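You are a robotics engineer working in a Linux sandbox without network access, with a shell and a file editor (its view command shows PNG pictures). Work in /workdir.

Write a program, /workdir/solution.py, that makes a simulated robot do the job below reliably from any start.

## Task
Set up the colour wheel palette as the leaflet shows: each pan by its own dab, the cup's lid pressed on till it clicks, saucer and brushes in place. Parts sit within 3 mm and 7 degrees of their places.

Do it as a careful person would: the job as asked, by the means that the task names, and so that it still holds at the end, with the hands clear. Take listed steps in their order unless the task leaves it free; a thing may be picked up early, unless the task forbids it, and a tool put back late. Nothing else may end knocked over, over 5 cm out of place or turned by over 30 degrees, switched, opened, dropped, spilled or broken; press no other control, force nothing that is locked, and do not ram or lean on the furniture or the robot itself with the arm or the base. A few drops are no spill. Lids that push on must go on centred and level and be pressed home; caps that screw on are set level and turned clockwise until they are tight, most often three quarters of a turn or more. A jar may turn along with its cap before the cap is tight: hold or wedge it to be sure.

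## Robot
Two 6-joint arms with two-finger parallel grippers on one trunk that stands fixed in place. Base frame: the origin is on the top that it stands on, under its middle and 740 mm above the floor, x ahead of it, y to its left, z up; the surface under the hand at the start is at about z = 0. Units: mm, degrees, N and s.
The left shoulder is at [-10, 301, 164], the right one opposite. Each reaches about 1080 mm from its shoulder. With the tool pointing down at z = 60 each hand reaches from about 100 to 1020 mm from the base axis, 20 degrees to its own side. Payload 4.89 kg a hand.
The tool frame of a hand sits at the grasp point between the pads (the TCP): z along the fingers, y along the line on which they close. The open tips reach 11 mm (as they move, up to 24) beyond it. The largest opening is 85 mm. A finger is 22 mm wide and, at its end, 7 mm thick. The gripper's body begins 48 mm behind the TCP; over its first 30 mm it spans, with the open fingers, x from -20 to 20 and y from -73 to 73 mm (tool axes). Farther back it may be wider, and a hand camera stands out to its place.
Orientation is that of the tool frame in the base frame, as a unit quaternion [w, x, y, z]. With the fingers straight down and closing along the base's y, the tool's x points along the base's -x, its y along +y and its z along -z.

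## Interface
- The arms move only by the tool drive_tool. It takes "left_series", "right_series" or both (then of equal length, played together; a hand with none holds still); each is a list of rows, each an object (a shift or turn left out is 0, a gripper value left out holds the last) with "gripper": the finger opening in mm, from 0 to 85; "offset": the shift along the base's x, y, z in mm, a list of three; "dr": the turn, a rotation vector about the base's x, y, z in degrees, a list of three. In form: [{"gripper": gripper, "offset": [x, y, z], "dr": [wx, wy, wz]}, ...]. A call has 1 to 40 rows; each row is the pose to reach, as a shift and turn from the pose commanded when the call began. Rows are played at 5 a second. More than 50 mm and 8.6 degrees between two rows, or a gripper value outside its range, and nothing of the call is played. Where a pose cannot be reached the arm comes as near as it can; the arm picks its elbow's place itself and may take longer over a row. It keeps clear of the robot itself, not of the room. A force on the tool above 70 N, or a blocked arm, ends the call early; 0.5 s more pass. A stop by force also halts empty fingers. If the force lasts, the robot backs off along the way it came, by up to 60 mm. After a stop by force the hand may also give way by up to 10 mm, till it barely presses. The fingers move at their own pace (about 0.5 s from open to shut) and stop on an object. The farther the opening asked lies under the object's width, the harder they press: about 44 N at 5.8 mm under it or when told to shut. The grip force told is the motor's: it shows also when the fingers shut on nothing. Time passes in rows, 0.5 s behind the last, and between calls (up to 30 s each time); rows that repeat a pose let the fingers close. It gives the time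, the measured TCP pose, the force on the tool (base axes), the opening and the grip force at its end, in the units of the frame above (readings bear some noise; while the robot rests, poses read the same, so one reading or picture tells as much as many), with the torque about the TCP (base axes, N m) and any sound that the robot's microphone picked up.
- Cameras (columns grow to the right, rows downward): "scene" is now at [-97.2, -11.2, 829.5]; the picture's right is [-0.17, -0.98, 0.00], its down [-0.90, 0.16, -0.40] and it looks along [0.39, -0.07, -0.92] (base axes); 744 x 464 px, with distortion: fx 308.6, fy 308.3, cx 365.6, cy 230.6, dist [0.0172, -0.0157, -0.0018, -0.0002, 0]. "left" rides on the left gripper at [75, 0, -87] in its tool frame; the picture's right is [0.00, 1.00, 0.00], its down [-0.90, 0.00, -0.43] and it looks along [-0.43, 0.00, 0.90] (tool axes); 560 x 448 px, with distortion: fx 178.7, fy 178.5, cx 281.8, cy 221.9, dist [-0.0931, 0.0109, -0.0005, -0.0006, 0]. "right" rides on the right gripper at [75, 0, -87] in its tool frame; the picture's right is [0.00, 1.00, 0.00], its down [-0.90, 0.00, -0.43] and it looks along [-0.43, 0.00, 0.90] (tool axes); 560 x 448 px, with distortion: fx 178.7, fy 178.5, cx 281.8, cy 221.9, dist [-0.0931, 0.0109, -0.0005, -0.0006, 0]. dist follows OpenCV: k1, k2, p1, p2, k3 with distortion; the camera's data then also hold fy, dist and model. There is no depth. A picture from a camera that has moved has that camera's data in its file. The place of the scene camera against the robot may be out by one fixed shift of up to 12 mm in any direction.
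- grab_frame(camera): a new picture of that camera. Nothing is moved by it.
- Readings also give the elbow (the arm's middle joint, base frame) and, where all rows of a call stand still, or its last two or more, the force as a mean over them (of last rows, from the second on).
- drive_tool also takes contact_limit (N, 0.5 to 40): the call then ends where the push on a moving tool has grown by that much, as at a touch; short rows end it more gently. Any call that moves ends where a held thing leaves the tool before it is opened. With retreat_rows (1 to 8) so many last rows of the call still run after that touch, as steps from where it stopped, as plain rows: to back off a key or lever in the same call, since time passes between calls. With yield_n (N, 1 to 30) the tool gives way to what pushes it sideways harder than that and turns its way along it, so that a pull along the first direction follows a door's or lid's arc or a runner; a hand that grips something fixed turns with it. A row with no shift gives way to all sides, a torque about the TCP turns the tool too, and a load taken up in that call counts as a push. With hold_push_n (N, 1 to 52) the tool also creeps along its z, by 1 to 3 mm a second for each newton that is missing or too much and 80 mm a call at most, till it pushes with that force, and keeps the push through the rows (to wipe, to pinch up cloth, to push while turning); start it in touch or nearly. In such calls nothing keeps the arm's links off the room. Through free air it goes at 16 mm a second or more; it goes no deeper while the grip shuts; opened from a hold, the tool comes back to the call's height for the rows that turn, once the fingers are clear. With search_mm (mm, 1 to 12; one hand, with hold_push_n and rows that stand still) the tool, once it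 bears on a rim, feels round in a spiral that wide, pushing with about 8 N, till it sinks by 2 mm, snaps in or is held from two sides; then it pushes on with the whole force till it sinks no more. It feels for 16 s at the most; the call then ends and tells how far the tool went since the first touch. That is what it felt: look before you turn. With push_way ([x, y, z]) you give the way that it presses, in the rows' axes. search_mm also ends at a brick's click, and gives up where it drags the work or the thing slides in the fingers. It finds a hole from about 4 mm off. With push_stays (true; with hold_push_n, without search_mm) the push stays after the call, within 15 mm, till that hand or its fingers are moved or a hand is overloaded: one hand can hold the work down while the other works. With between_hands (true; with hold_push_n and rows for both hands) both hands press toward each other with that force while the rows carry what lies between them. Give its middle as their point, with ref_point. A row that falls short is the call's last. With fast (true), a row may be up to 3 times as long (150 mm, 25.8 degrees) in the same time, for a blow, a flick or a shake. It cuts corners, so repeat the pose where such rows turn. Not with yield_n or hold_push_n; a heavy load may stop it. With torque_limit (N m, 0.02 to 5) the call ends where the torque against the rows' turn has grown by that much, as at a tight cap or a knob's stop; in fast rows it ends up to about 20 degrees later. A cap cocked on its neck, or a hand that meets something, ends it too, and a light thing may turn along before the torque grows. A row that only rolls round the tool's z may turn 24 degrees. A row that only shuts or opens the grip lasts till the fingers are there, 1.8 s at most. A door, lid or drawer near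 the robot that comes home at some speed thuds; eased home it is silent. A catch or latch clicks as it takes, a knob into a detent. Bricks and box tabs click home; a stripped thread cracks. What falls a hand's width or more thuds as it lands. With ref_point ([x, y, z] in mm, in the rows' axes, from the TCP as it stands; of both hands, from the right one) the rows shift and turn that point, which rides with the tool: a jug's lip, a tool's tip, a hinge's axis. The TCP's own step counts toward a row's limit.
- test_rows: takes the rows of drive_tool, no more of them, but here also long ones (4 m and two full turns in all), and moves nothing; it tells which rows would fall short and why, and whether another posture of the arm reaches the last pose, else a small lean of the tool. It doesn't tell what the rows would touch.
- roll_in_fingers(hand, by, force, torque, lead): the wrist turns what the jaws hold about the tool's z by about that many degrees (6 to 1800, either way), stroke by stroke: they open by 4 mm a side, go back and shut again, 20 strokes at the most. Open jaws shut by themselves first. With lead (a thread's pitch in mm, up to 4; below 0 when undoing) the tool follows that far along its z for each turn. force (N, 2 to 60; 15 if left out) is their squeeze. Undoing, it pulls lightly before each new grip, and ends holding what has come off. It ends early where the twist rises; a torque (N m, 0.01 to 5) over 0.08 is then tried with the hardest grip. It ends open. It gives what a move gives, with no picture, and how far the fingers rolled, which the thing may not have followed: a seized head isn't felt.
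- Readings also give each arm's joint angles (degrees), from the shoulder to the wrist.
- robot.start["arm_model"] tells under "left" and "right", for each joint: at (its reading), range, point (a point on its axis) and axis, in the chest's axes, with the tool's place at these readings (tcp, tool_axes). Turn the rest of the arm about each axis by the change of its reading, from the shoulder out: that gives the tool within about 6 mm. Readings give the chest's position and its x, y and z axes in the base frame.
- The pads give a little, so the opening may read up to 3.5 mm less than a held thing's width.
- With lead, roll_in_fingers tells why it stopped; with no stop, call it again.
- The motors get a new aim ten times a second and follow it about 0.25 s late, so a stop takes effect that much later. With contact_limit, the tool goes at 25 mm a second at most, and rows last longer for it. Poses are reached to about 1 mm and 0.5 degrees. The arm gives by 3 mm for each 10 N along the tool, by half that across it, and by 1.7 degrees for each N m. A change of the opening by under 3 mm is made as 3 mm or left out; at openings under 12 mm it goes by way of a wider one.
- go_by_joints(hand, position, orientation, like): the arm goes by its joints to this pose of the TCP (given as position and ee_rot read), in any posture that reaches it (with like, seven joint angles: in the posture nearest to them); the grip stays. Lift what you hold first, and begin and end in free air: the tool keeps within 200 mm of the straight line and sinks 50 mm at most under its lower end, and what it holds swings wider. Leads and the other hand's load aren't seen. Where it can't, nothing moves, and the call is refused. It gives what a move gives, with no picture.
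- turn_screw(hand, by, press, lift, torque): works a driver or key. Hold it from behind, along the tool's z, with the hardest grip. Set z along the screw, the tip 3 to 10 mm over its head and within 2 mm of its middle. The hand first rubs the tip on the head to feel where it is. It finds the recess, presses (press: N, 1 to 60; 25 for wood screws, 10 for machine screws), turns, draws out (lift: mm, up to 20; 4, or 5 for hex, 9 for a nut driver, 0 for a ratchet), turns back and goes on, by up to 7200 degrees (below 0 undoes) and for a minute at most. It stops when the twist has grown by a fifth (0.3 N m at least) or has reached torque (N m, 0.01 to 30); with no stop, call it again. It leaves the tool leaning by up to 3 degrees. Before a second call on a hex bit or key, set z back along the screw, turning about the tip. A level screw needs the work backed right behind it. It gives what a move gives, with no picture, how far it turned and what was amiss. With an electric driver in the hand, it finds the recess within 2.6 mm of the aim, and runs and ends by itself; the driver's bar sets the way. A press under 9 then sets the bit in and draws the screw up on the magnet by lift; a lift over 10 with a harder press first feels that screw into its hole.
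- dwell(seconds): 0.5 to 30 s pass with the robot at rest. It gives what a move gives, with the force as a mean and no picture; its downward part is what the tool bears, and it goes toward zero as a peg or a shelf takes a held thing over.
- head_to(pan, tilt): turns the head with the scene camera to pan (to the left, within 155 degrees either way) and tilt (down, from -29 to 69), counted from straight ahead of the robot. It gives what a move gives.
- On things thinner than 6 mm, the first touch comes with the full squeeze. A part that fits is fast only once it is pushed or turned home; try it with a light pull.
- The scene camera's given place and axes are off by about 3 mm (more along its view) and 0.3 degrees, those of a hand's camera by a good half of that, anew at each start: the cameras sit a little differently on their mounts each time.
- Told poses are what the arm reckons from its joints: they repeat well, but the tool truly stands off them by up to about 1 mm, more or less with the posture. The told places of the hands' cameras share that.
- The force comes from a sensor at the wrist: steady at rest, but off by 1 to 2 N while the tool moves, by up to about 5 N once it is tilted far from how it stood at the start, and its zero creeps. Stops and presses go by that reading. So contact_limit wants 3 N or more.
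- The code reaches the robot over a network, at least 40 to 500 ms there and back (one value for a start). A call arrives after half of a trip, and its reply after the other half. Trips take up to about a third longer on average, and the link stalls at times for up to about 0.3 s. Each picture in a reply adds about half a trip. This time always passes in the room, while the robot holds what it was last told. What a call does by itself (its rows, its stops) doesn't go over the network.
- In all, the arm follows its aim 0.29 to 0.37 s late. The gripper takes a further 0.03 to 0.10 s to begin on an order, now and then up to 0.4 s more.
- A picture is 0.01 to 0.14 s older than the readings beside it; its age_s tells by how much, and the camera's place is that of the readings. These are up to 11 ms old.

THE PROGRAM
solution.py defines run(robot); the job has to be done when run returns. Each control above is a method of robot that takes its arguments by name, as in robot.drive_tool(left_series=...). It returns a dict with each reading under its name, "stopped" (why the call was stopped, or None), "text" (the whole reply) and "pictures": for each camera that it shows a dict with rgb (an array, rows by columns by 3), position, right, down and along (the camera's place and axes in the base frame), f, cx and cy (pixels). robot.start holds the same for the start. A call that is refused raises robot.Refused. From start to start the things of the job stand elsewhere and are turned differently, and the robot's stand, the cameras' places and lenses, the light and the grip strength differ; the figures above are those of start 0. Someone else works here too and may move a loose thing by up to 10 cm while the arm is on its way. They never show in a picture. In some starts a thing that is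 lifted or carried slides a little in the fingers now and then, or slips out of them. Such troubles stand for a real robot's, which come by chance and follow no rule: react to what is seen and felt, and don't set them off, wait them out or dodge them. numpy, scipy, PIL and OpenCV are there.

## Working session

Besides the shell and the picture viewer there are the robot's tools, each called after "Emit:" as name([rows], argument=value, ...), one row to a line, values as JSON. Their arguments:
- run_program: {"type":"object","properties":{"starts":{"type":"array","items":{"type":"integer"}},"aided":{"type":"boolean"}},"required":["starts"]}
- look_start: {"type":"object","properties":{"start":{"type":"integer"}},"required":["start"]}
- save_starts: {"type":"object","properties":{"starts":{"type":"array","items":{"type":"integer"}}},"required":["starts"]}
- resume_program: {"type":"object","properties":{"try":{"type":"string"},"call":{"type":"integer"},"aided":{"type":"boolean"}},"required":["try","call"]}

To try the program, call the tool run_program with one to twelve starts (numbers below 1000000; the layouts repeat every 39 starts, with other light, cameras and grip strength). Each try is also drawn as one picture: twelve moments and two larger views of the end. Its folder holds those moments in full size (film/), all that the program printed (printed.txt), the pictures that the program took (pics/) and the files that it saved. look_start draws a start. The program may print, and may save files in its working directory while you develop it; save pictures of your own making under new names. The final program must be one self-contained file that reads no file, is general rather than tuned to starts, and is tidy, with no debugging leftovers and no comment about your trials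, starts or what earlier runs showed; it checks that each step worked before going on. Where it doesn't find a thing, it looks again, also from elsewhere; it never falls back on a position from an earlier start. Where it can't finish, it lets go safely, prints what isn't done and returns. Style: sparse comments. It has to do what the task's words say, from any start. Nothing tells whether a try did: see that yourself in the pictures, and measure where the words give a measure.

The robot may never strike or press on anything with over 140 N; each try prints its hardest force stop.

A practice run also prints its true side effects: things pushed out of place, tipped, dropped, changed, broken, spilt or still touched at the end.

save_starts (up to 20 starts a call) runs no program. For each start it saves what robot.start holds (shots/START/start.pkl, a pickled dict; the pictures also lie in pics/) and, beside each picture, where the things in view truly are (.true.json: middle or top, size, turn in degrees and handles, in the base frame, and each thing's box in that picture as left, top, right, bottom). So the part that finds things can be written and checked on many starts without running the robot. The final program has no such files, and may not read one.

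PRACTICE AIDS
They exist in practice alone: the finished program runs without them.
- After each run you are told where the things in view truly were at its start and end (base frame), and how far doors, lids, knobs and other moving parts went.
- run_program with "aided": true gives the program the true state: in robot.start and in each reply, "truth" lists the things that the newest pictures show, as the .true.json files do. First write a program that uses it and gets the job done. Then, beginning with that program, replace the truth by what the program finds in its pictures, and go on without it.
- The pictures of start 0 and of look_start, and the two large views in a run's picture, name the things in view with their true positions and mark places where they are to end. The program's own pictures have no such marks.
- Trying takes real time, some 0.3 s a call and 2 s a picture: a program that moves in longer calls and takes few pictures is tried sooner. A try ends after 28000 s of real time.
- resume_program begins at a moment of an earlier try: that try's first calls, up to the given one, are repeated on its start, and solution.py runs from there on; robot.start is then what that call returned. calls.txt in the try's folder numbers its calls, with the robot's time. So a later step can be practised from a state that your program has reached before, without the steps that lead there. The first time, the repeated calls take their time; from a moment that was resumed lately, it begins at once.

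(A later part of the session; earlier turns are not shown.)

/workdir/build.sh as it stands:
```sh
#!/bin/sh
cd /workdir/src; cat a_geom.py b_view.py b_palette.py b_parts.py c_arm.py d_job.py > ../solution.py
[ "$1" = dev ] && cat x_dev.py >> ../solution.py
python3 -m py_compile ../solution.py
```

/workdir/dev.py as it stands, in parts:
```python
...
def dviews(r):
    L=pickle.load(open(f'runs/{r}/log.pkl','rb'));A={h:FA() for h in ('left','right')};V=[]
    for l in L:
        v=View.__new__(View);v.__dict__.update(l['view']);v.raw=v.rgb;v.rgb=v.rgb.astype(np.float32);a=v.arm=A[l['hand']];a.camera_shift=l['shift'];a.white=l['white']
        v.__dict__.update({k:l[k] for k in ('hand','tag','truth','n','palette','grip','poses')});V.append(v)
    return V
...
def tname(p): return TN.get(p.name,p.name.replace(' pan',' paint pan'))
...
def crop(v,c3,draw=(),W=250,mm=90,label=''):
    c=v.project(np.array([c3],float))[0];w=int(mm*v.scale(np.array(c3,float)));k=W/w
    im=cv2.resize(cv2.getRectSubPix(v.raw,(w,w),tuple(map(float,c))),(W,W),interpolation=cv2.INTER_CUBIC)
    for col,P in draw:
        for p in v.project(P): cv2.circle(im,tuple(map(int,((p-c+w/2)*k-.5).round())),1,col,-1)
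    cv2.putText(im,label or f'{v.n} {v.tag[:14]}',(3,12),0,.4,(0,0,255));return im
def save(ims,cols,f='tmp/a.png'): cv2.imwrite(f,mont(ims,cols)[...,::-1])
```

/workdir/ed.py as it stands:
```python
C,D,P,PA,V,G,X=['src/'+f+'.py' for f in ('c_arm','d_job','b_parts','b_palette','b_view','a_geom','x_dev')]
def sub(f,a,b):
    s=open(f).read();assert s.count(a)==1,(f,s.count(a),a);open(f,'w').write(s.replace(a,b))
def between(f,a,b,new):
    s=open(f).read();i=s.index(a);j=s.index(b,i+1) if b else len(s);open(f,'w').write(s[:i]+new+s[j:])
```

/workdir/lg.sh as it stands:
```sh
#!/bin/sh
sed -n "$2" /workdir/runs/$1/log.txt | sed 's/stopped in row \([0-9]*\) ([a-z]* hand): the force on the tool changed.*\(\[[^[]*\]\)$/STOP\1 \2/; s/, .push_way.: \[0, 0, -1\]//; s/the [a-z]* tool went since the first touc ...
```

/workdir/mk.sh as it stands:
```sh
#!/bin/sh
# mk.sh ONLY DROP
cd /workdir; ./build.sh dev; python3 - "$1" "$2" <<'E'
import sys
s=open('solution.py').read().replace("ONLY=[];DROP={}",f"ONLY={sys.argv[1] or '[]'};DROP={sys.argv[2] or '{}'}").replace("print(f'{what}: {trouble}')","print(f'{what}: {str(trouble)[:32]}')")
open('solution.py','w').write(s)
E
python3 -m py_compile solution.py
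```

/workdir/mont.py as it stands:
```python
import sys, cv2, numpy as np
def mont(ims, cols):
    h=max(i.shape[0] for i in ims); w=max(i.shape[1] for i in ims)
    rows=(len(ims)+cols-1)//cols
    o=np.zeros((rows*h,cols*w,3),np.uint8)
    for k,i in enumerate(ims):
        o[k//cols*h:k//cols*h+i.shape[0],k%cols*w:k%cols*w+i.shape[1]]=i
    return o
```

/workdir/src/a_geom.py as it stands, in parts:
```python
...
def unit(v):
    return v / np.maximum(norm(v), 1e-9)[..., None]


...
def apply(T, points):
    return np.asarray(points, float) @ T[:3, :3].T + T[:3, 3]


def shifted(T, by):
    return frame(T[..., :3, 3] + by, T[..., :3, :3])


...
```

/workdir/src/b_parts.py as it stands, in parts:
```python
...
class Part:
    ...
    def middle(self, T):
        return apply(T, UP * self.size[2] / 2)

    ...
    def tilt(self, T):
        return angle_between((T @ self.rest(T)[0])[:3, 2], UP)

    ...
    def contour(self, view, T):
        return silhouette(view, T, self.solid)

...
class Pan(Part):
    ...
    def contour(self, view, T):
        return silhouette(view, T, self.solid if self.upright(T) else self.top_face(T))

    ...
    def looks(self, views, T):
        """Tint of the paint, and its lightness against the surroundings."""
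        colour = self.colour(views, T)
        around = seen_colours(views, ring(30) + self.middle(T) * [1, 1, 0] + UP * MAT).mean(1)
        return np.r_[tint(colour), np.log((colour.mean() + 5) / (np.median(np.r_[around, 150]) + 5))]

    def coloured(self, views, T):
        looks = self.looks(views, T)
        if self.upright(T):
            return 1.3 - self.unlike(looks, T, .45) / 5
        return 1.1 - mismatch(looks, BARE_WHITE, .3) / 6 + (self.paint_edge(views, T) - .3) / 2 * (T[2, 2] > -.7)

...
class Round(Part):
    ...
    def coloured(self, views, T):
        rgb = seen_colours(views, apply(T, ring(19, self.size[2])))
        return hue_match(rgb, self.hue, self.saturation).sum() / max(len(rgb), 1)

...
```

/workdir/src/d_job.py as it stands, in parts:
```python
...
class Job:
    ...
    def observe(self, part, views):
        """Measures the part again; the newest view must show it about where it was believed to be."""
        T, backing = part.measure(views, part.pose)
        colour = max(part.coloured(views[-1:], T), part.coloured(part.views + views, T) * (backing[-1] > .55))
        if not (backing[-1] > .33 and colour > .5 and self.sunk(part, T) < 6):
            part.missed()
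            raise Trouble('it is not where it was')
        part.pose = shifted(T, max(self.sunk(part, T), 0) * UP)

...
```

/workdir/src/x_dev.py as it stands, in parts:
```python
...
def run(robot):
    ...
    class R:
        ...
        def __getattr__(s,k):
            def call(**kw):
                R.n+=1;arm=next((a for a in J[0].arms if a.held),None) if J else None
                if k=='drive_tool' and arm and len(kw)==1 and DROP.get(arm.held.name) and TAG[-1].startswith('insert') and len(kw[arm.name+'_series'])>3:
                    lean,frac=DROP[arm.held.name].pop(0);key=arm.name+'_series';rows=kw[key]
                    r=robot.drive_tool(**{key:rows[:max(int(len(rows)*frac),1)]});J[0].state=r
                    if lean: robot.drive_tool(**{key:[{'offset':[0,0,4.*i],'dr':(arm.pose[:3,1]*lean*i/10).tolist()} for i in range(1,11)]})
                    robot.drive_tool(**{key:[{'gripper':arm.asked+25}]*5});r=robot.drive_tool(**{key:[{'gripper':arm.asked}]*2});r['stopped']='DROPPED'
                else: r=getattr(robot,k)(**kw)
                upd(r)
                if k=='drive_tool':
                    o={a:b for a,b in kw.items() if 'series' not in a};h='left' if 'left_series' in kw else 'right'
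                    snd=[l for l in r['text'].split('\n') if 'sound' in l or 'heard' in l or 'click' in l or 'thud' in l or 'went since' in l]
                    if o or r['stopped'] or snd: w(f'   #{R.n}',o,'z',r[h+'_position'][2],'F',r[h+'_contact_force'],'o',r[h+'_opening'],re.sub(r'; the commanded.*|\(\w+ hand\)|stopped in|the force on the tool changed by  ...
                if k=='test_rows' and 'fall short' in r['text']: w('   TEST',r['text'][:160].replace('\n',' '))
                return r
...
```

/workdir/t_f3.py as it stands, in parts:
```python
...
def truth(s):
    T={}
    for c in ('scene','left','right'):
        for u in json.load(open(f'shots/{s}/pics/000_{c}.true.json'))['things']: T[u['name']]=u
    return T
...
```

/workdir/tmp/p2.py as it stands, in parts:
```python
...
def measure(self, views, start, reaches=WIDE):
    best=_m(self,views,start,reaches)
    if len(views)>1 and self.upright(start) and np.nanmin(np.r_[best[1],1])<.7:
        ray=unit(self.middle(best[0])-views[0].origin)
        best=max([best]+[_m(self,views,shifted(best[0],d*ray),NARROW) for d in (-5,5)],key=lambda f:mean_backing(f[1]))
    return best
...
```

```bash
cd /workdir && grep -n "reach.*\(grey\|black\)\|review\|FINAL\|NOT SEATED\|aside\|!!\|EXAM ok \(grey\|black\|cup\|lid\|sauc\|quill\|wash\)" runs/023_start7/log.txt | cut -c1-150; grep -h "EXAM ok \(cup\|lid\|sauc\|quill\|wash\)" runs/022_*/log.txt | cut -c9-60 | sort | cut -d']' -f1 | tr '\n' ' '
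```

```text
107: 389.2   aside done
115: 414.7   aside done
129: 459.6 reach #348 grey pan left [212.4 222.8  37.6  98.3   7.9   1.1] slant 8 34.0 True
138: 478.2   EXAM ok grey pan [-0.3 -0.5 -0.3] [363.6   3.   16.7] t0 err [  79.6 -216.     2.7] y30 truetilt 0 [78. 90.] 0.98
140: 482.9 reach #372 black pan left [282.3 220.7  36.1  90.1   0.    0. ] slant 0 34.0 True
148: 504.2   EXAM ok black pan [0.1 0.4 0.6] [338.6  30.2  17.6] t0 err [-26.4  28.2   0.6] y29 truetilt 0 [72. 84.] 1.02
168: 595.0   EXAM ok cup [-0.8 -0.1  0.5] [300.4 -32.5  31.5] t0 err [-1.6  0.5  0.5] y0 truetilt 0 [59. 69.] 1.0
169: 607.6 !! observe lid it is not where it was
182: 666.5   EXAM ok lid [0.2 0.  1.1] [302.  -31.9  52.1] t0 err [-116.  -492.9   46.1] y0 truetilt 0 [81. 67.] 1.0
194: 700.9   EXAM ok saucer [-0.1  0.3 -0. ] [303.3 103.6  18. ] t0 err [-88.7 323.6   3. ] y0 truetilt 0 [54. 61.] 0.99
204: 748.6   EXAM ok quill brush [ 1.1 -0.1 -0.2] [ 270.1 -155.8   78.8] t0 err [ 1.1  0.2 -0.2] y0 truetilt 0 [70. 74.] 1.1
214: 788.3   EXAM ok wash brush [-0.5 -0.   0.1] [ 334.1 -155.9   79.1] t0 err [0.1 1.1 0.1] y0 truetilt 0 [67. 62.] 0.89
229: 803.0   review done
231: 819.8 reach #599 black pan left [372.8   7.5  41.5  29.8   0.5  -0.8] slant 1 22.0 False
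237: 836.6   aside done
239: 847.4 reach #616 grey pan left [ 334.5   22.2   42.9 -121.6   34.1  -21. ] slant 40 22.0 True
247: 865.7   EXAM ok grey pan [ 0.2  0.1 -0.1] [364.1   3.5  16.9] t0 err [-0.9  0.5 -0.1] y1 truetilt 0 [76. 80.] 1.18
249: 879.8 reach #641 black pan left [488.3 356.8  34.7  60.6  12.2  -4.3] slant 16 22.0 True
258: 904.1   !!NOT SEATED black pan [-0.7 -0.1  6.7] [337.6  30.2  23.7] t3 err [-1.4  1.2  6.7] y-0 truetilt 0 [78. 75.] 1.26
259: 905.7   EXAM ok black pan [-0.7 -0.5  0.5] [337.5  29.8  17.5] t0 err [-1.5  0.8  0.5] y-0 truetilt 0 [58. 84. 86.] 1.21
277: 914.5   review done
 EXAM ok cup [ 0.  -1.  -0.1  EXAM ok cup [-0.   0.9 -0.3  EXAM ok cup [-0.1  0.3 -0.3  EXAM ok cup [-0.1 -0.3 -0.3  EXAM ok cup [-0.2 -0.  -0.1  EXAM ok cup [-0.2 -0.1  0.1  EXAM ok cup [-0.3  0.3 -0.4  EXAM ok cup [-0.8  0.  -1.   EXAM ok lid [ 0.2 -0.3  1.3  EXAM ok lid [ 0.3 -0.2  2.2  EXAM ok lid [ 0.3 -0.3  1.9  EXAM ok lid [ 0.8 -0.4  0.3  EXAM ok lid [-0.   0.3  0.2  EXAM ok lid [-0.9 -0.4  1.7  EXAM ok lid [0.2 0.7 1.3  EXAM ok lid [0.4 0.5 1.5  EXAM ok quill brush [ 0.2 -0.4 -0.2  EXAM ok quill brush [ 0.2 -0.8 -0.   EXAM ok quill brush [ 0.4 -0.  -0.   EXAM ok quill brush [ 0.7 -0.6  0.   EXAM ok quill brush [ 0.8 -0.  -0.1  EXAM ok quill brush [ 0.9  0.2 -0.2  EXAM ok quill brush [ 0.9 -0.3 -0.2  EXAM ok quill brush [-0.6 -0.6 -0.1  EXAM ok saucer [ 0.1 -0.3  0.1  EXAM ok saucer [ 0.6 -0.4 -0.1  EXAM ok saucer [-0.4  0.  -0.   EXAM ok saucer [-0.4  0.3  1.4  EXAM ok saucer [-0.4  0.4 -0.1  EXAM ok saucer [-0.4 -0.6 -0.9  EXAM ok saucer [-0.5 -0.3  1.1  EXAM ok saucer [-0.6  0.5 -0.2  EXAM ok saucer [-0.8 -0.2  0.6  EXAM ok saucer [-0.8 -0.2 -0.7  EXAM ok wash brush [ 0.3  0.1 -0.   EXAM ok wash brush [ 0.7  0.  -0.1  EXAM ok wash brush [-0.1  0.2 -0.1  EXAM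 ok wash brush [-0.3  0.1 -0.   EXAM ok wash brush [-0.3 -0.2  0.2  EXAM ok wash brush [-0.6 -0.1 -0.2  EXAM ok wash brush [-0.7  0.1 -0.2  EXAM ok wash brush [0.1 0.7 0.  
```

```bash
cd /workdir && ./mk.sh "" ""
```

```text
(no output)
```

Emit:
run_program(starts=[6,8,14,15,17,19,21,22,24], aided=true)

```text
start 6: the program ran to its end; ended at 845 s after 597 calls; force stops 0; side effects: none; picture: runs/024_start6/film.png
truly, at the start (base frame, mm): colour wheel palette middle [300.0, -10.0, 18.0], turned 98.0 degrees; blue paint pan middle [236.0, 339.0, 14.0], turned -71.0 degrees; orange paint pan middle [217.0, 280.0, 14.0], turned 2.0 degrees; black paint pan middle [243.0, 231.0, 14.0], turned -94.0 degrees; green paint pan middle [287.0, 348.0, 14.0], turned -13.0 degrees; pink paint pan middle [287.0, 280.0, 14.0], turned -1.0 degrees; grey paint pan middle [287.0, 212.0, 14.0], turned 4.0 degrees; red paint pan middle [190.0, -253.0, 14.0], turned 26.0 degrees; teal paint pan middle [236.0, -324.0, 14.0], turned -118.0 degrees; brown paint pan middle [243.0, -380.0, 14.0], turned -67.0 degrees; yellow paint pan middle [270.0, -247.0, 14.0], turned 127.0 degrees; purple paint pan middle [308.0, -324.0, 14.0], turned -54.0 degrees; beige paint pan middle [284.0, -438.0, 11.0], turned -38.0 degrees; wash brush middle [362.0, -332.0, 76.0], turned -90.0 degrees; quill brush middle [362.0, -394.0, 76.0], turned -90.0 degrees; water cup middle [372.0, 202.0, 28.0], turned -72.0 degrees
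truly, at the end (base frame, mm): colour wheel palette middle [299.0, -12.0, 18.0], turned 98.0 degrees; blue paint pan middle [354.0, 44.0, 17.0], turned -142.0 degrees; orange paint pan middle [231.0, 27.0, 17.0], turned -23.0 degrees; black paint pan middle [270.0, -67.0, 17.0], turned -112.0 degrees; green paint pan middle [364.0, -28.0, 17.0], turned 158.0 degrees; pink paint pan middle [288.0, 71.0, 17.0], turned -83.0 degrees; grey paint pan middle [240.0, -43.0, 17.0], turned 38.0 degrees; red paint pan middle [254.0, 57.0, 17.0], turned 127.0 degrees; teal paint pan middle [368.0, 9.0, 17.0], turned -173.0 degrees; brown paint pan middle [307.0, -71.0, 17.0], turned -82.0 degrees; yellow paint pan middle [226.0, -9.0, 17.0], turned -172.0 degrees; purple paint pan middle [324.0, 67.0, 17.0], turned 68.0 degrees; beige paint pan middle [341.0, -57.0, 17.0], turned -52.0 degrees; wash brush middle [249.0, 118.0, 79.0], turned -94.0 degrees; quill brush middle [314.0, 126.0, 79.0], turned -33.0 degrees; water cup middle [298.0, -1.0, 31.0], turned -73.0 degrees
green pan: it is not where it was
grey pan: it is not where it was
Everything is in its place.

start 8: the program ran to its end; ended at 866 s after 552 calls; force stops 0; side effects: none; picture: runs/024_start8/film.png
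truly, at the start (base frame, mm): colour wheel palette middle [302.0, -70.0, 18.0], turned -90.0 degrees; blue paint pan middle [188.0, 337.0, 14.0], turned 142.0 degrees; orange paint pan middle [191.0, 275.0, 14.0], turned 139.0 degrees; black paint pan middle [209.0, 111.0, 8.0], turned 0.0 degrees; green paint pan middle [270.0, 333.0, 14.0], turned 78.0 degrees; pink paint pan middle [274.0, 276.0, 14.0], turned -161.0 degrees; grey paint pan middle [265.0, 204.0, 14.0], turned 38.0 degrees; red paint pan middle [217.0, -311.0, 14.0], turned -19.0 degrees; teal paint pan middle [198.0, -370.0, 14.0], turned -12.0 degrees; brown paint pan middle [173.0, -469.0, 14.0], turned 50.0 degrees; yellow paint pan middle [268.0, -303.0, 14.0], turned -8.0 degrees; purple paint pan middle [268.0, -371.0, 14.0], turned -9.0 degrees; beige paint pan middle [282.0, -474.0, 14.0], turned 44.0 degrees; wash brush middle [343.0, -383.0, 76.0], turned -90.0 degrees; quill brush middle [343.0, -445.0, 76.0], turned -90.0 degrees; water cup middle [390.0, 224.0, 28.0], turned 127.0 degrees
truly, at the end (base frame, mm): colour wheel palette middle [302.0, -74.0, 18.0], turned -91.0 degrees; blue paint pan middle [238.0, -120.0, 17.0], turned -151.0 degrees; orange paint pan middle [363.0, -123.0, 17.0], turned -31.0 degrees; black paint pan middle [338.0, -24.0, 17.0], turned -121.0 degrees; green paint pan middle [240.0, -48.0, 17.0], turned -31.0 degrees; pink paint pan middle [299.0, -157.0, 17.0], turned 88.0 degrees; grey paint pan middle [364.0, -52.0, 17.0], turned 29.0 degrees; red paint pan middle [336.0, -148.0, 17.0], turned -61.0 degrees; teal paint pan middle [230.0, -84.0, 17.0], turned -1.0 degrees; brown paint pan middle [303.0, -13.0, 17.0], turned 88.0 degrees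; yellow paint pan middle [373.0, -87.0, 17.0], turned -1.0 degrees; purple paint pan middle [264.0, -147.0, 17.0], turned 59.0 degrees; beige paint pan middle [267.0, -22.0, 17.0], turned 119.0 degrees; wash brush middle [332.0, -210.0, 79.0], turned -82.0 degrees; quill brush middle [265.0, -209.0, 79.0], turned -41.0 degrees; water cup middle [301.0, -85.0, 31.0], turned 135.0 degrees
Everything is in its place.

start 14: the program ran to its end; ended at 859 s after 575 calls; force stops 0; side effects: none; picture: runs/024_start14/film.png
truly, at the start (base frame, mm): colour wheel palette middle [316.0, -13.0, 18.0], turned -86.0 degrees; blue paint pan middle [206.0, 312.0, 14.0], turned 16.0 degrees; orange paint pan middle [209.0, 273.0, 14.0], turned 5.0 degrees; black paint pan middle [200.0, 209.0, 14.0], turned 51.0 degrees; green paint pan middle [297.0, 396.0, 11.0], turned 93.0 degrees; pink paint pan middle [262.0, 289.0, 14.0], turned 91.0 degrees; grey paint pan middle [254.0, 182.0, 14.0], turned -168.0 degrees; red paint pan middle [173.0, -264.0, 12.0], turned 48.0 degrees; teal paint pan middle [186.0, -322.0, 14.0], turned 1.0 degrees; brown paint pan middle [228.0, -414.0, 14.0], turned -156.0 degrees; yellow paint pan middle [257.0, -287.0, 14.0], turned -127.0 degrees; purple paint pan middle [248.0, -362.0, 14.0], turned 32.0 degrees; beige paint pan middle [340.0, -438.0, 11.0], turned -38.0 degrees; wash brush middle [362.0, -332.0, 76.0], turned -90.0 degrees; quill brush middle [362.0, -394.0, 76.0], turned -90.0 degrees; water cup middle [350.0, 235.0, 28.0], turned -138.0 degrees
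truly, at the end (base frame, mm): colour wheel palette middle [314.0, -14.0, 18.0], turned -86.0 degrees; blue paint pan middle [255.0, -66.0, 17.0], turned -146.0 degrees; orange paint pan middle [380.0, -56.0, 17.0], turned -26.0 degrees; black paint pan middle [346.0, 39.0, 17.0], turned 64.0 degrees; green paint pan middle [250.0, 5.0, 17.0], turned 154.0 degrees; pink paint pan middle [320.0, -97.0, 17.0], turned 94.0 degrees; grey paint pan middle [374.0, 15.0, 17.0], turned -146.0 degrees; red paint pan middle [356.0, -84.0, 17.0], turned 124.0 degrees; teal paint pan middle [243.0, -31.0, 17.0], turned 4.0 degrees; brown paint pan middle [310.0, 46.0, 17.0], turned 94.0 degrees; yellow paint pan middle [387.0, -20.0, 17.0], turned -175.0 degrees; purple paint pan middle [283.0, -91.0, 17.0], turned 64.0 degrees; beige paint pan middle [275.0, 34.0, 17.0], turned -56.0 degrees; wash brush middle [357.0, -146.0, 79.0], turned -76.0 degrees; quill brush middle [291.0, -151.0, 79.0], turned -96.0 degrees; water cup middle [316.0, -26.0, 31.0], turned -144.0 degrees
black pan: the fingers met something
Everything is in its place.

start 15: the program ran to its end; ended at 802 s after 527 calls; force stops 0; side effects: none; picture: runs/024_start15/film.png
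truly, at the start (base frame, mm): colour wheel palette middle [315.0, -137.0, 18.0], turned -86.0 degrees; blue paint pan middle [200.0, 230.0, 14.0], turned 60.0 degrees; orange paint pan middle [217.0, 180.0, 14.0], turned 2.0 degrees; black paint pan middle [217.0, 112.0, 14.0], turned 12.0 degrees; green paint pan middle [273.0, 206.0, 14.0], turned -83.0 degrees; pink paint pan middle [289.0, 158.0, 14.0], turned 98.0 degrees; grey paint pan middle [300.0, 72.0, 13.0], turned -39.0 degrees; red paint pan middle [239.0, -394.0, 14.0], turned 135.0 degrees; teal paint pan middle [250.0, -450.0, 14.0], turned -8.0 degrees; brown paint pan middle [218.0, -536.0, 14.0], turned -174.0 degrees; yellow paint pan middle [307.0, -377.0, 14.0], turned -153.0 degrees; purple paint pan middle [303.0, -442.0, 14.0], turned 3.0 degrees; beige paint pan middle [317.0, -509.0, 14.0], turned 22.0 degrees; wash brush middle [379.0, -438.0, 76.0], turned -78.0 degrees; quill brush middle [391.0, -499.0, 76.0], turned -78.0 degrees; water cup middle [362.0, 112.0, 28.0], turned -90.0 degrees
truly, at the end (base frame, mm): colour wheel palette middle [313.0, -136.0, 18.0], turned -86.0 degrees; blue paint pan middle [255.0, -189.0, 17.0], turned -146.0 degrees; orange paint pan middle [379.0, -180.0, 17.0], turned -26.0 degrees; black paint pan middle [345.0, -83.0, 17.0], turned -116.0 degrees; green paint pan middle [249.0, -117.0, 17.0], turned 154.0 degrees; pink paint pan middle [320.0, -220.0, 17.0], turned -86.0 degrees; grey paint pan middle [373.0, -108.0, 17.0], turned 34.0 degrees; red paint pan middle [355.0, -208.0, 17.0], turned 124.0 degrees; teal paint pan middle [243.0, -154.0, 17.0], turned 4.0 degrees; brown paint pan middle [309.0, -76.0, 17.0], turned -86.0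 degrees; yellow paint pan middle [386.0, -143.0, 17.0], turned -176.0 degrees; purple paint pan middle [283.0, -213.0, 17.0], turned 65.0 degrees; beige paint pan middle [274.0, -88.0, 17.0], turned -56.0 degrees; wash brush middle [357.0, -269.0, 79.0], turned -85.0 degrees; quill brush middle [291.0, -274.0, 79.0], turned -84.0 degrees; water cup middle [314.0, -148.0, 31.0], turned -88.0 degrees
Everything is in its place.

start 17: the program ran to its end; ended at 758 s after 568 calls; force stops 0; side effects: none; picture: runs/024_start17/film.png
truly, at the start (base frame, mm): colour wheel palette middle [299.0, -15.0, 18.0], turned -87.0 degrees; blue paint pan middle [188.0, 329.0, 14.0], turned -21.0 degrees; orange paint pan middle [237.0, 295.0, 14.0], turned -110.0 degrees; black paint pan middle [213.0, 229.0, 14.0], turned 11.0 degrees; green paint pan middle [273.0, 367.0, 14.0], turned -130.0 degrees; pink paint pan middle [299.0, 280.0, 14.0], turned -23.0 degrees; grey paint pan middle [283.0, 228.0, 14.0], turned 3.0 degrees; red paint pan middle [189.0, -224.0, 14.0], turned 29.0 degrees; teal paint pan middle [247.0, -297.0, 14.0], turned -55.0 degrees; yellow paint pan middle [289.0, -222.0, 14.0], turned 97.0 degrees; purple paint pan middle [327.0, -289.0, 14.0], turned -18.0 degrees; beige paint pan middle [362.0, -418.0, 12.0], turned 137.0 degrees; wash brush middle [372.0, -312.0, 76.0], turned -86.0 degrees; quill brush middle [377.0, -373.0, 76.0], turned -86.0 degrees; water cup middle [346.0, 211.0, 28.0], turned 148.0 degrees; glazed saucer middle [389.0, -223.0, 15.0], turned -71.0 degrees
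truly, at the end (base frame, mm): colour wheel palette middle [298.0, -15.0, 18.0], turned -87.0 degrees; blue paint pan middle [239.0, -66.0, 17.0], turned -147.0 degrees; orange paint pan middle [363.0, -60.0, 17.0], turned -27.0 degrees; black paint pan middle [332.0, 37.0, 17.0], turned -118.0 degrees; green paint pan middle [234.0, 6.0, 17.0], turned 153.0 degrees; pink paint pan middle [303.0, -99.0, 17.0], turned -87.0 degrees; grey paint pan middle [359.0, 12.0, 17.0], turned -147.0 degrees; red paint pan middle [338.0, -87.0, 17.0], turned 123.0 degrees; teal paint pan middle [227.0, -30.0, 17.0], turned 3.0 degrees; brown paint pan middle [295.0, 45.0, 17.0], turned 93.0 degrees; yellow paint pan middle [371.0, -24.0, 17.0], turned -177.0 degrees; purple paint pan middle [267.0, -91.0, 17.0], turned 63.0 degrees; beige paint pan middle [259.0, 33.0, 17.0], turned -57.0 degrees; wash brush middle [339.0, -148.0, 79.0], turned -93.0 degrees; quill brush middle [273.0, -152.0, 79.0], turned -93.0 degrees; water cup middle [299.0, -27.0, 31.0], turned 162.0 degrees
orange pan: it is not where it was
Everything is in its place.

start 19: the program ran to its end; ended at 743 s after 591 calls; force stops 0; side effects: none; picture: runs/024_start19/film.png
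truly, at the start (base frame, mm): colour wheel palette middle [233.0, -28.0, 18.0], turned 4.0 degrees; blue paint pan middle [211.0, 273.0, 14.0], turned 33.0 degrees; orange paint pan middle [171.0, 225.0, 11.0], turned -96.0 degrees; black paint pan middle [175.0, 167.0, 13.0], turned -145.0 degrees; green paint pan middle [299.0, 286.0, 14.0], turned 155.0 degrees; pink paint pan middle [269.0, 216.0, 14.0], turned -80.0 degrees; grey paint pan middle [287.0, 162.0, 14.0], turned 4.0 degrees; red paint pan middle [166.0, -279.0, 11.0], turned 86.0 degrees; teal paint pan middle [197.0, -382.0, 14.0], turned -24.0 degrees; brown paint pan middle [220.0, -471.0, 14.0], turned 66.0 degrees; yellow paint pan middle [283.0, -270.0, 14.0], turned 44.0 degrees; purple paint pan middle [278.0, -353.0, 14.0], turned 147.0 degrees; beige paint pan middle [388.0, -487.0, 11.0], turned -19.0 degrees; wash brush middle [362.0, -382.0, 76.0], turned -90.0 degrees; quill brush middle [362.0, -444.0, 76.0], turned -90.0 degrees; water cup middle [362.0, 162.0, 28.0], turned -90.0 degrees
truly, at the end (base frame, mm): colour wheel palette middle [229.0, -31.0, 18.0], turned 7.0 degrees; blue paint pan middle [284.0, -87.0, 17.0], turned -53.0 degrees; orange paint pan middle [269.0, 37.0, 17.0], turned 67.0 degrees; black paint pan middle [174.0, -1.0, 17.0], turned 157.0 degrees; green paint pan middle [212.0, -95.0, 17.0], turned 67.0 degrees; pink paint pan middle [312.0, -21.0, 17.0], turned 7.0 degrees; grey paint pan middle [197.0, 29.0, 17.0], turned -53.0 degrees; red paint pan middle [298.0, 14.0, 17.0], turned 37.0 degrees; teal paint pan middle [249.0, -101.0, 17.0], turned -83.0 degrees; brown paint pan middle [169.0, -38.0, 17.0], turned -173.0 degrees; yellow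 paint pan middle [232.0, 43.0, 17.0], turned 97.0 degrees; purple paint pan middle [306.0, -58.0, 17.0], turned 157.0 degrees; beige paint pan middle [183.0, -72.0, 17.0], turned 37.0 degrees; wash brush middle [359.0, 19.0, 79.0], turned -44.0 degrees; quill brush middle [366.0, -47.0, 79.0], turned -84.0 degrees; water cup middle [240.0, -29.0, 31.0], turned -82.0 degrees
black pan: it is not where it was
Everything is in its place.

start 21: the program ran to its end; ended at 816 s after 596 calls; force stops 0; side effects: none; picture: runs/024_start21/film.png
truly, at the start (base frame, mm): colour wheel palette middle [311.0, -129.0, 18.0], turned -95.0 degrees; blue paint pan middle [236.0, 249.0, 14.0], turned -26.0 degrees; orange paint pan middle [172.0, 201.0, 11.0], turned -92.0 degrees; black paint pan middle [189.0, 126.0, 14.0], turned -101.0 degrees; green paint pan middle [318.0, 288.0, 13.0], turned 96.0 degrees; pink paint pan middle [287.0, 180.0, 14.0], turned -1.0 degrees; grey paint pan middle [270.0, 111.0, 14.0], turned -29.0 degrees; red paint pan middle [193.0, -341.0, 14.0], turned -134.0 degrees; teal paint pan middle [208.0, -432.0, 14.0], turned -79.0 degrees; brown paint pan middle [258.0, -538.0, 11.0], turned -12.0 degrees; yellow paint pan middle [249.0, -342.0, 14.0], turned 115.0 degrees; purple paint pan middle [297.0, -421.0, 14.0], turned -154.0 degrees; beige paint pan middle [287.0, -488.0, 14.0], turned 11.0 degrees; wash brush middle [362.0, -432.0, 76.0], turned -90.0 degrees; quill brush middle [362.0, -494.0, 76.0], turned -90.0 degrees; water cup middle [362.0, 112.0, 28.0], turned -90.0 degrees
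truly, at the end (base frame, mm): colour wheel palette middle [309.0, -128.0, 18.0], turned -94.0 degrees; blue paint pan middle [243.0, -171.0, 17.0], turned -154.0 degrees; orange paint pan middle [368.0, -181.0, 17.0], turned -34.0 degrees; black paint pan middle [349.0, -81.0, 17.0], turned -125.0 degrees; green paint pan middle [249.0, -100.0, 17.0], turned 146.0 degrees; pink paint pan middle [303.0, -211.0, 17.0], turned -94.0 degrees; grey paint pan middle [373.0, -109.0, 17.0], turned 25.0 degrees; red paint pan middle [339.0, -205.0, 17.0], turned -64.0 degrees; teal paint pan middle [237.0, -134.0, 17.0], turned -4.0 degrees; brown paint pan middle [313.0, -69.0, 17.0], turned -94.0 degrees; yellow paint pan middle [380.0, -146.0, 17.0], turned 176.0 degrees; purple paint pan middle [268.0, -199.0, 17.0], turned -125.0 degrees; beige paint pan middle [278.0, -75.0, 17.0], turned 116.0 degrees; wash brush middle [333.0, -266.0, 79.0], turned -64.0 degrees; quill brush middle [266.0, -261.0, 79.0], turned -84.0 degrees; water cup middle [309.0, -139.0, 31.0], turned -82.0 degrees
blue pan: stopped on the way: stopped in r
brown pan: it does not go in
Everything is in its place.

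start 22: the program ran to its end; ended at 813 s after 584 calls; force stops 0; side effects: none; picture: runs/024_start22/film.png
truly, at the start (base frame, mm): colour wheel palette middle [314.0, -78.0, 18.0], turned -88.0 degrees; blue paint pan middle [217.0, 298.0, 14.0], turned 2.0 degrees; orange paint pan middle [235.0, 226.0, 14.0], turned -122.0 degrees; black paint pan middle [217.0, 162.0, 14.0], turned 12.0 degrees; green paint pan middle [268.0, 315.0, 14.0], turned 123.0 degrees; pink paint pan middle [332.0, 207.0, 14.0], turned -123.0 degrees; grey paint pan middle [304.0, 154.0, 14.0], turned -72.0 degrees; red paint pan middle [183.0, -285.0, 14.0], turned -63.0 degrees; teal paint pan middle [206.0, -351.0, 14.0], turned -103.0 degrees; brown paint pan middle [196.0, -425.0, 14.0], turned -114.0 degrees; yellow paint pan middle [300.0, -279.0, 14.0], turned 22.0 degrees; purple paint pan middle [266.0, -381.0, 14.0], turned -88.0 degrees; beige paint pan middle [285.0, -485.0, 11.0], turned 175.0 degrees; wash brush middle [362.0, -382.0, 76.0], turned -90.0 degrees; quill brush middle [362.0, -444.0, 76.0], turned -90.0 degrees; water cup middle [374.0, 137.0, 28.0], turned -121.0 degrees
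truly, at the end (base frame, mm): colour wheel palette middle [314.0, -78.0, 18.0], turned -88.0 degrees; blue paint pan middle [254.0, -128.0, 17.0], turned -148.0 degrees; orange paint pan middle [379.0, -123.0, 17.0], turned 154.0 degrees; black paint pan middle [348.0, -25.0, 17.0], turned -118.0 degrees; green paint pan middle [251.0, -56.0, 17.0], turned 153.0 degrees; pink paint pan middle [317.0, -161.0, 17.0], turned 92.0 degrees; grey paint pan middle [376.0, -50.0, 17.0], turned 33.0 degrees; red paint pan middle [353.0, -150.0, 17.0], turned 123.0 degrees; teal paint pan middle [243.0, -92.0, 17.0], turned 3.0 degrees; brown paint pan middle [312.0, -17.0, 17.0], turned 92.0 degrees; yellow paint pan middle [386.0, -86.0, 17.0], turned 3.0 degrees; purple paint pan middle [281.0, -153.0, 17.0], turned -118.0 degrees; beige paint pan middle [276.0, -29.0, 17.0], turned 123.0 degrees; wash brush middle [353.0, -212.0, 79.0], turned -97.0 degrees; quill brush middle [286.0, -214.0, 79.0], turned -97.0 degrees; water cup middle [315.0, -90.0, 31.0], turned -120.0 degrees
saucer: it is not where it was
Everything is in its place.

start 24: the program ran to its end; ended at 748 s after 537 calls; force stops 0; side effects: none; picture: runs/024_start24/film.png
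truly, at the start (base frame, mm): colour wheel palette middle [274.0, 8.0, 18.0], turned -5.0 degrees; blue paint pan middle [186.0, 385.0, 12.0], turned -39.0 degrees; orange paint pan middle [177.0, 293.0, 14.0], turned 65.0 degrees; black paint pan middle [171.0, 215.0, 12.0], turned 93.0 degrees; green paint pan middle [315.0, 397.0, 8.0], turned -177.0 degrees; pink paint pan middle [268.0, 279.0, 14.0], turned 79.0 degrees; grey paint pan middle [297.0, 220.0, 14.0], turned 176.0 degrees; red paint pan middle [237.0, -226.0, 14.0], turned -6.0 degrees; teal paint pan middle [214.0, -350.0, 14.0], turned -48.0 degrees; brown paint pan middle [228.0, -415.0, 14.0], turned -170.0 degrees; yellow paint pan middle [283.0, -205.0, 13.0], turned -59.0 degrees; purple paint pan middle [288.0, -299.0, 14.0], turned -44.0 degrees; beige paint pan middle [294.0, -402.0, 14.0], turned -168.0 degrees; wash brush middle [373.0, -315.0, 76.0], turned -82.0 degrees; quill brush middle [383.0, -376.0, 76.0], turned -82.0 degrees; water cup middle [394.0, 221.0, 28.0], turned -37.0 degrees
truly, at the end (base frame, mm): colour wheel palette middle [275.0, 7.0, 18.0], turned -5.0 degrees; blue paint pan middle [317.0, -59.0, 17.0], turned -64.0 degrees; orange paint pan middle [328.0, 65.0, 17.0], turned -125.0 degrees; black paint pan middle [227.0, 47.0, 17.0], turned 145.0 degrees; green paint pan middle [245.0, -53.0, 17.0], turned 55.0 degrees; pink paint pan middle [358.0, 0.0, 17.0], turned -4.0 degrees; grey paint pan middle [256.0, 71.0, 17.0], turned 116.0 degrees; red paint pan middle [351.0, 37.0, 17.0], turned 25.0 degrees; teal paint pan middle [280.0, -66.0, 17.0], turned -95.0 degrees; brown paint pan middle [215.0, 12.0, 17.0], turned 175.0 degrees; yellow paint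 pan middle [293.0, 78.0, 17.0], turned -94.0 degrees; purple paint pan middle [345.0, -35.0, 17.0], turned -35.0 degrees; beige paint pan middle [221.0, -24.0, 17.0], turned -155.0 degrees; wash brush middle [413.0, 28.0, 79.0], turned -85.0 degrees; quill brush middle [407.0, -38.0, 79.0], turned -86.0 degrees; water cup middle [287.0, 5.0, 31.0], turned -38.0 degrees
Everything is in its place.
```

```bash
cd /workdir; grep -H "FINAL\|NOT SEATED" runs/024_*/log.txt | cut -c6-150; sh_(){ n=$(grep -n "$2" runs/$1/log.txt | head -1 | cut -d: -f1); echo "== $1"; ./lg.sh $1 "$((n-$3)),$((n+$4))p" 150; }; sh_ 024_start6 '!! observe grey' 2 5;  sh_ 024_start14 'fingers met' 4 6; sh_ 024_start21 'does not go in' 12 1; sh_ 022_start2 'does not go in' 12 1; sh_ 022_start28 'fingers met' 4 0; sh_ 022_start5 'do not agree' 9 0
```

```text
024_start22/log.txt: 194.4   !!NOT SEATED yellow pan [-0.2  0.9  0.2] [386.6 -85.   17.2] t14 err [0.6 1.  0.2] y1 truetilt 0 [78. 76.] 1.18
024_start22/log.txt: 196.9   !!NOT SEATED yellow pan [-0.3  0.9  0.2] [386.5 -84.9  17.2] t13 err [0.5 1.1 0.2] y0 truetilt 0 [80. 70. 60.] 1.2
024_start8/log.txt: 150.9   !!NOT SEATED orange pan [ 1.  -0.8  3.3] [ 365.3 -117.9   20.3] t13 err [0.3 0.1 3.3] y0 truetilt 0 [82. 87.] 1.14
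== 024_start6
 452.9   obs [287.2 214.4  18.1] t0 err [0.2 2.4 4.1] y-0 truetilt 0 b [63. 63. 72.] c 1.12
 457.6 reach #335 grey pan left [287.3 214.3  40.5   3.9   0.    0. ] slant 0 22.0 True
 457.6 !! observe grey pan it is not where it was
 457.6    #337 {'contact_limit': 15} z 104.2 F [-0.4, 0.2, -0.5] o 33.7
 480.8 survey [295.5  -1.1  97.7] [array([ 0.7,  2.1, -0.7]), array([-1.5, -1.5, -1.1])] lost [] 
      grey pan [287.5 214.2  18.7] t0 err [0.5 2.2 4.7] y-0 truetilt 0
 487.0   obs [286.3 213.2  14. ] t0 err [-0.7  1.2  0. ] y1 truetilt 0 b [54. 44. 62.] c 1.13
 491.7 reach #360 grey pan left [286.3 213.2  36.3   5.5  -0.    0.1] slant 0 22.0 True
== 024_start14
 524.1   obs [198.6 208.3  14.3] t0 err [-1.4 -0.7  0.3] y-1 truetilt 0 b [77. 78. 81.] c 1.07
 535.1 reach #360 black pan left [198.6 208.3  35.8 140.5   0.   -0. ] slant 0 34.0 True
 535.1   obs [199.2 208.2  14.4] t6 err [-0.8 -0.8  0.4] y-0 truetilt 0 b [76. 58.] c 1.01
 538.2    #364 {'contact_limit': 6} z 56.0 F [-0.8, -0.7, 0.0] o 46.1
 539.3 !! pick black pan the fingers met something
 539.3    #365 {'contact_limit': 15} z 95.2 F [-0.1, -0.6, -0.5] o 46.1
 551.6   obs [198.9 208.4  14.1] t0 err [-1.1 -0.6  0.1] y-1 truetilt 0 b [78. 47. 85.] c 1.06
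 555.6 reach #373 black pan left [ 198.8  208.4   36.4 -129.5   -0.    -0.1] slant 0 22.0 True
 555.6   obs [199.6 208.3  13.7] t6 err [-0.4 -0.7 -0.3] y0 truetilt 0 b [85. 77.] c 0.96
 560.3 reach #377 black pan left [198.3 207.4  39.8 -38.5   4.6   0.5] slant 8 34.0 True
 560.3   obs [199.  208.3  14.1] t0 err [-1.  -0.7  0.1] y-0 truetilt 0 b [82. 69. 64.] c 1.12
== 024_start21
 536.9 reach #399 brown pan right [ 256.1 -547.    32.8   77.9   22.5   -5. ] slant 0 34.0 True
 536.9   obs [ 258.2 -538.    11.1] t23 err [0.2 0.  0.1] y-0 truetilt 20 b [83. 82.] c 0.47
 538.2    #402 {'contact_limit': 6} z 32.1 F [0.8, -0.5, 0.5] o 46.0
 542.3   picked 34.1 19.6 [ 0.  -0.5 31.4]
 549.4   in hand [ 1.6  0.  31.7] [313.9 -68.2  45.4] t1 err [-2.1  0.8  3.4] y1 truetilt 4 pal [ 308.8 -141.   -94.6]
 551.7    #411 {'contact_limit': 4} z 50.5 F [-0.3, -0.3, -0.1] o 32.8  row 4 :  []
 553.1    #412 {'contact_limit': 7} z 50.1 F [-0.4, -0.4, 0.2] o 32.8  row 4 :  []
 554.5    #413 {'hold_push_n': 8, 'search_mm': 4} z 45.0 F [0.5, -0.2, 0.7] o 32.8  row 2 : it sank and bears again, or is held from two sides ['went:
 558.2   in hand [ 1.6  0.3 32. ] [314.9 -69.3  45.1] t1 err [-2.1  0.7  3.1] y1 truetilt 4 pal [ 308.8 -140.9  -94.6]
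 559.5    #417 {'contact_limit': 4} z 50.7 F [0.4, -0.6, 0.1] o 32.8  row 3 :  []
 560.8    #418 {'contact_limit': 7} z 50.7 F [0.8, -0.6, 0.7] o 32.8  row 4 :  []
 562.1    #419 {'hold_push_n': 8, 'search_mm': 8} z 45.0 F [0.1, -0.8, 0.8] o 32.8  row 2 : it sank and bears again, or is held from two sides ['went:
 571.8 !! insert brown pan it does not go in
 576.9    #424 {'contact_limit': 4} z 36.3 F [0.8, -0.3, 0.5] o 32.8  row 15 :  []
== 022_start2
 542.2 reach #362 brown pan right [ 221.  -510.    39.9 -230.2   12.3   10.2] slant 16 22.0 True
 542.2   obs [ 218.5 -507.3   13.5] t0 err [ 0.5  0.7 -0.5] y-0 truetilt 0 b [90. 83.] c 1.16
 543.9    #365 {'contact_limit': 6} z 37.1 F [-0.3, 0.5, -0.7] o 34.4
 548.5   picked 22.0 21.8 [ 5.6 -0.2 31.5]
 561.5   in hand [ 7.7  0.  31.7] [291.5 -60.2  43.9] t3 err [-0.5 -2.2  2.9] y1 truetilt 4 pal [ 301.8 -129.8  -81.3]
 563.6    #374 {'contact_limit': 4} z 50.4 F [-0.4, 0.2, -0.7] o 22.0  row 4 :  []
 565.1    #375 {'contact_limit': 7} z 49.1 F [-0.4, 0.2, 0.0] o 22.0  row 4 :  []
 566.8    #376 {'hold_push_n': 8, 'search_mm': 4} z 45.4 F [-1.4, 0.0, -0.6] o 22.0  row 2 : it sank and bears again, or is held from two sides ['went
 576.5   in hand [ 7.7  0.  31.7] [290.8 -58.4  44.8] t0 err [-0.2 -3.4  0.8] y1 truetilt 12 pal [ 301.9 -129.8  -81.2]
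 578.1    #380 {'contact_limit': 4} z 45.4 F [0.0, -0.2, -0.3] o 22.0  row 8 :  []
 580.5    #381 {'contact_limit': 7} z 45.3 F [0.0, -0.1, 0.2] o 22.0  row 4 :  []
 582.0    #382 {'hold_push_n': 8, 'search_mm': 8} z 45.3 F [7.4, -5.8, 7.5] o 22.0 None ['went: [-2.9, 0.9, 0.2]']
 600.7 !! insert brown pan it does not go in
 606.6    #387 {'contact_limit': 4} z 36.0 F [-0.6, 0.3, 0.0] o 22.0  row 16 :  []
== 022_start28
 223.1   obs [ 303.1 -364.2   13.6] t5 err [ 0.1  0.8 -0.4] y0 truetilt 0 b [77. 86.] c 0.97
 227.6 reach #155 purple pan right [ 303.6 -361.2   36.8  -65.   -14.2   -1.8] slant 16 34.0 True
 227.6   obs [ 303.6 -364.4   14.3] t0 err [0.6 0.6 0.3] y-1 truetilt 0 b [64. 70. 76.] c 1.07
 229.4    #158 {'contact_limit': 6} z 48.8 F [0.6, 0.6, 0.6] o 46.4
 230.9 !! pick purple pan the fingers met something
== 022_start5
 121.6   obs [ 270.8 -296.    15.9] t14 err [-1.2 -1.   1.9] y3 truetilt 0 b [55. 63. 85.] c 1.21
 126.6 reach #95 yellow pan right [ 275.3 -293.5   36.8   -8.4   -6.7   12. ] slant 0 34.0 True
 126.6   obs [ 270.  -294.7   14. ] t12 err [-2.   0.3 -0. ] y0 truetilt 0 b [75. 79.] c 1.09
 128.3 reach #99 yellow pan right [ 274.4 -295.8   35.   -10.6    2.7   11.8] slant 0 34.0 True
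 128.3   obs [ 272.8 -295.3   13.9] t8 err [ 0.8 -0.3 -0.1] y0 truetilt 0 b [73. 80. 60.] c 1.17
 129.7 reach #103 yellow pan right [ 272.9 -295.4   37.3  -10.9    1.7    7.7] slant 16 34.0 True
 129.7   obs [ 271.7 -295.2   14.7] t0 err [-0.3 -0.2  0.7] y0 truetilt 0 b [66. 73. 56. 57.] c 1.1
 131.2 reach #107 yellow pan right [ 273.4 -295.5   37.3  -10.6    1.4    7.8] slant 8 34.0 True
 131.2   obs [ 272.3 -296.2   14.9] t11 err [ 0.3 -1.2  0.9] y-2 truetilt 0 b [57. 70. 65. 72. 78.] c 1.12
 131.2 !! pick yellow pan the looks at it do not agree
```

```bash
cd /workdir && cat > t1.py <<'E'
from dev import *
V=dviews('024_start6');n='grey pan';p=PARTS[n];ims=[]
a=next(v for v in V if v.tag=='look_across '+n);b=next(v for v in V if v.tag=='pick '+n);u=b.truth[tname(p)]
W=[v for v in V if v.n<a.n and v.hand=='left' and v.tag.startswith('overlook')];W=[W[-5],W[-1]] if len(W)>4 else [W[0],W[-1]]
for dz in (5,2.5,0):
    S=shifted(b.poses[n],(dz-5)*unit(a.origin-u['centre']))
    T,bk=p.measure([a,b],S);print(dz,p.middle(T)-u['centre'],p.tilt(T),bk,p.coloured([b],T),p.coloured(W+[a,b],T),p.looks([b],T),p.looks([a],T))
    for v in (a,b):
        ims.append(crop(v,u['centre'],[((255,0,0),apply(T,p.contour(v,T)[0]))],W=330,mm=60))
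save(ims[::2]+ims[1::2],3)
E
python3 t1.py; sed -n '364,365p' runs/024_start14/calls.txt | cut -c1-400; sed -n '158,159p' runs/022_start28/calls.txt | cut -c1-400
```

```text
5 [-0.71  1.35  0.7 ] 0.08962652207764787 [0.65 0.48] 0.23227817221794078 1.1186407595611474 [0.02 0.01 0.21] [-0.01 -0.01  0.1 ]
2.5 [-0.71  1.4   0.73] 0.08028673548581194 [0.63 0.52] 0.22950500661514472 1.1184848640920322 [0.02 0.01 0.21] [-0.01 -0.01  0.1 ]
0 [-0.68  1.36  0.66] 0.09071894768726997 [0.64 0.49] 0.23120028288450745 1.1186953862664477 [0.02 0.01 0.21] [-0.01 -0.01  0.1 ]
364 539.3 s drive_tool
365 541.9 s drive_tool
158 230.9 s drive_tool
159 233.4 s drive_tool
```

```bash
cd /workdir && cat > e.py <<'E'
from ed import *
sub(D,"(backing[-1] > .55))","(backing[-1] > .42))")
sub(X,"                    if o or r['stopped'] or snd:","                    snd+=[l[:150] for l in r['text'].split('\\n') if 'short' in l]\n                    if o or r['stopped'] or snd:")
E
python3 e.py; ./mk.sh "" ""
```

```text
(no output)
```

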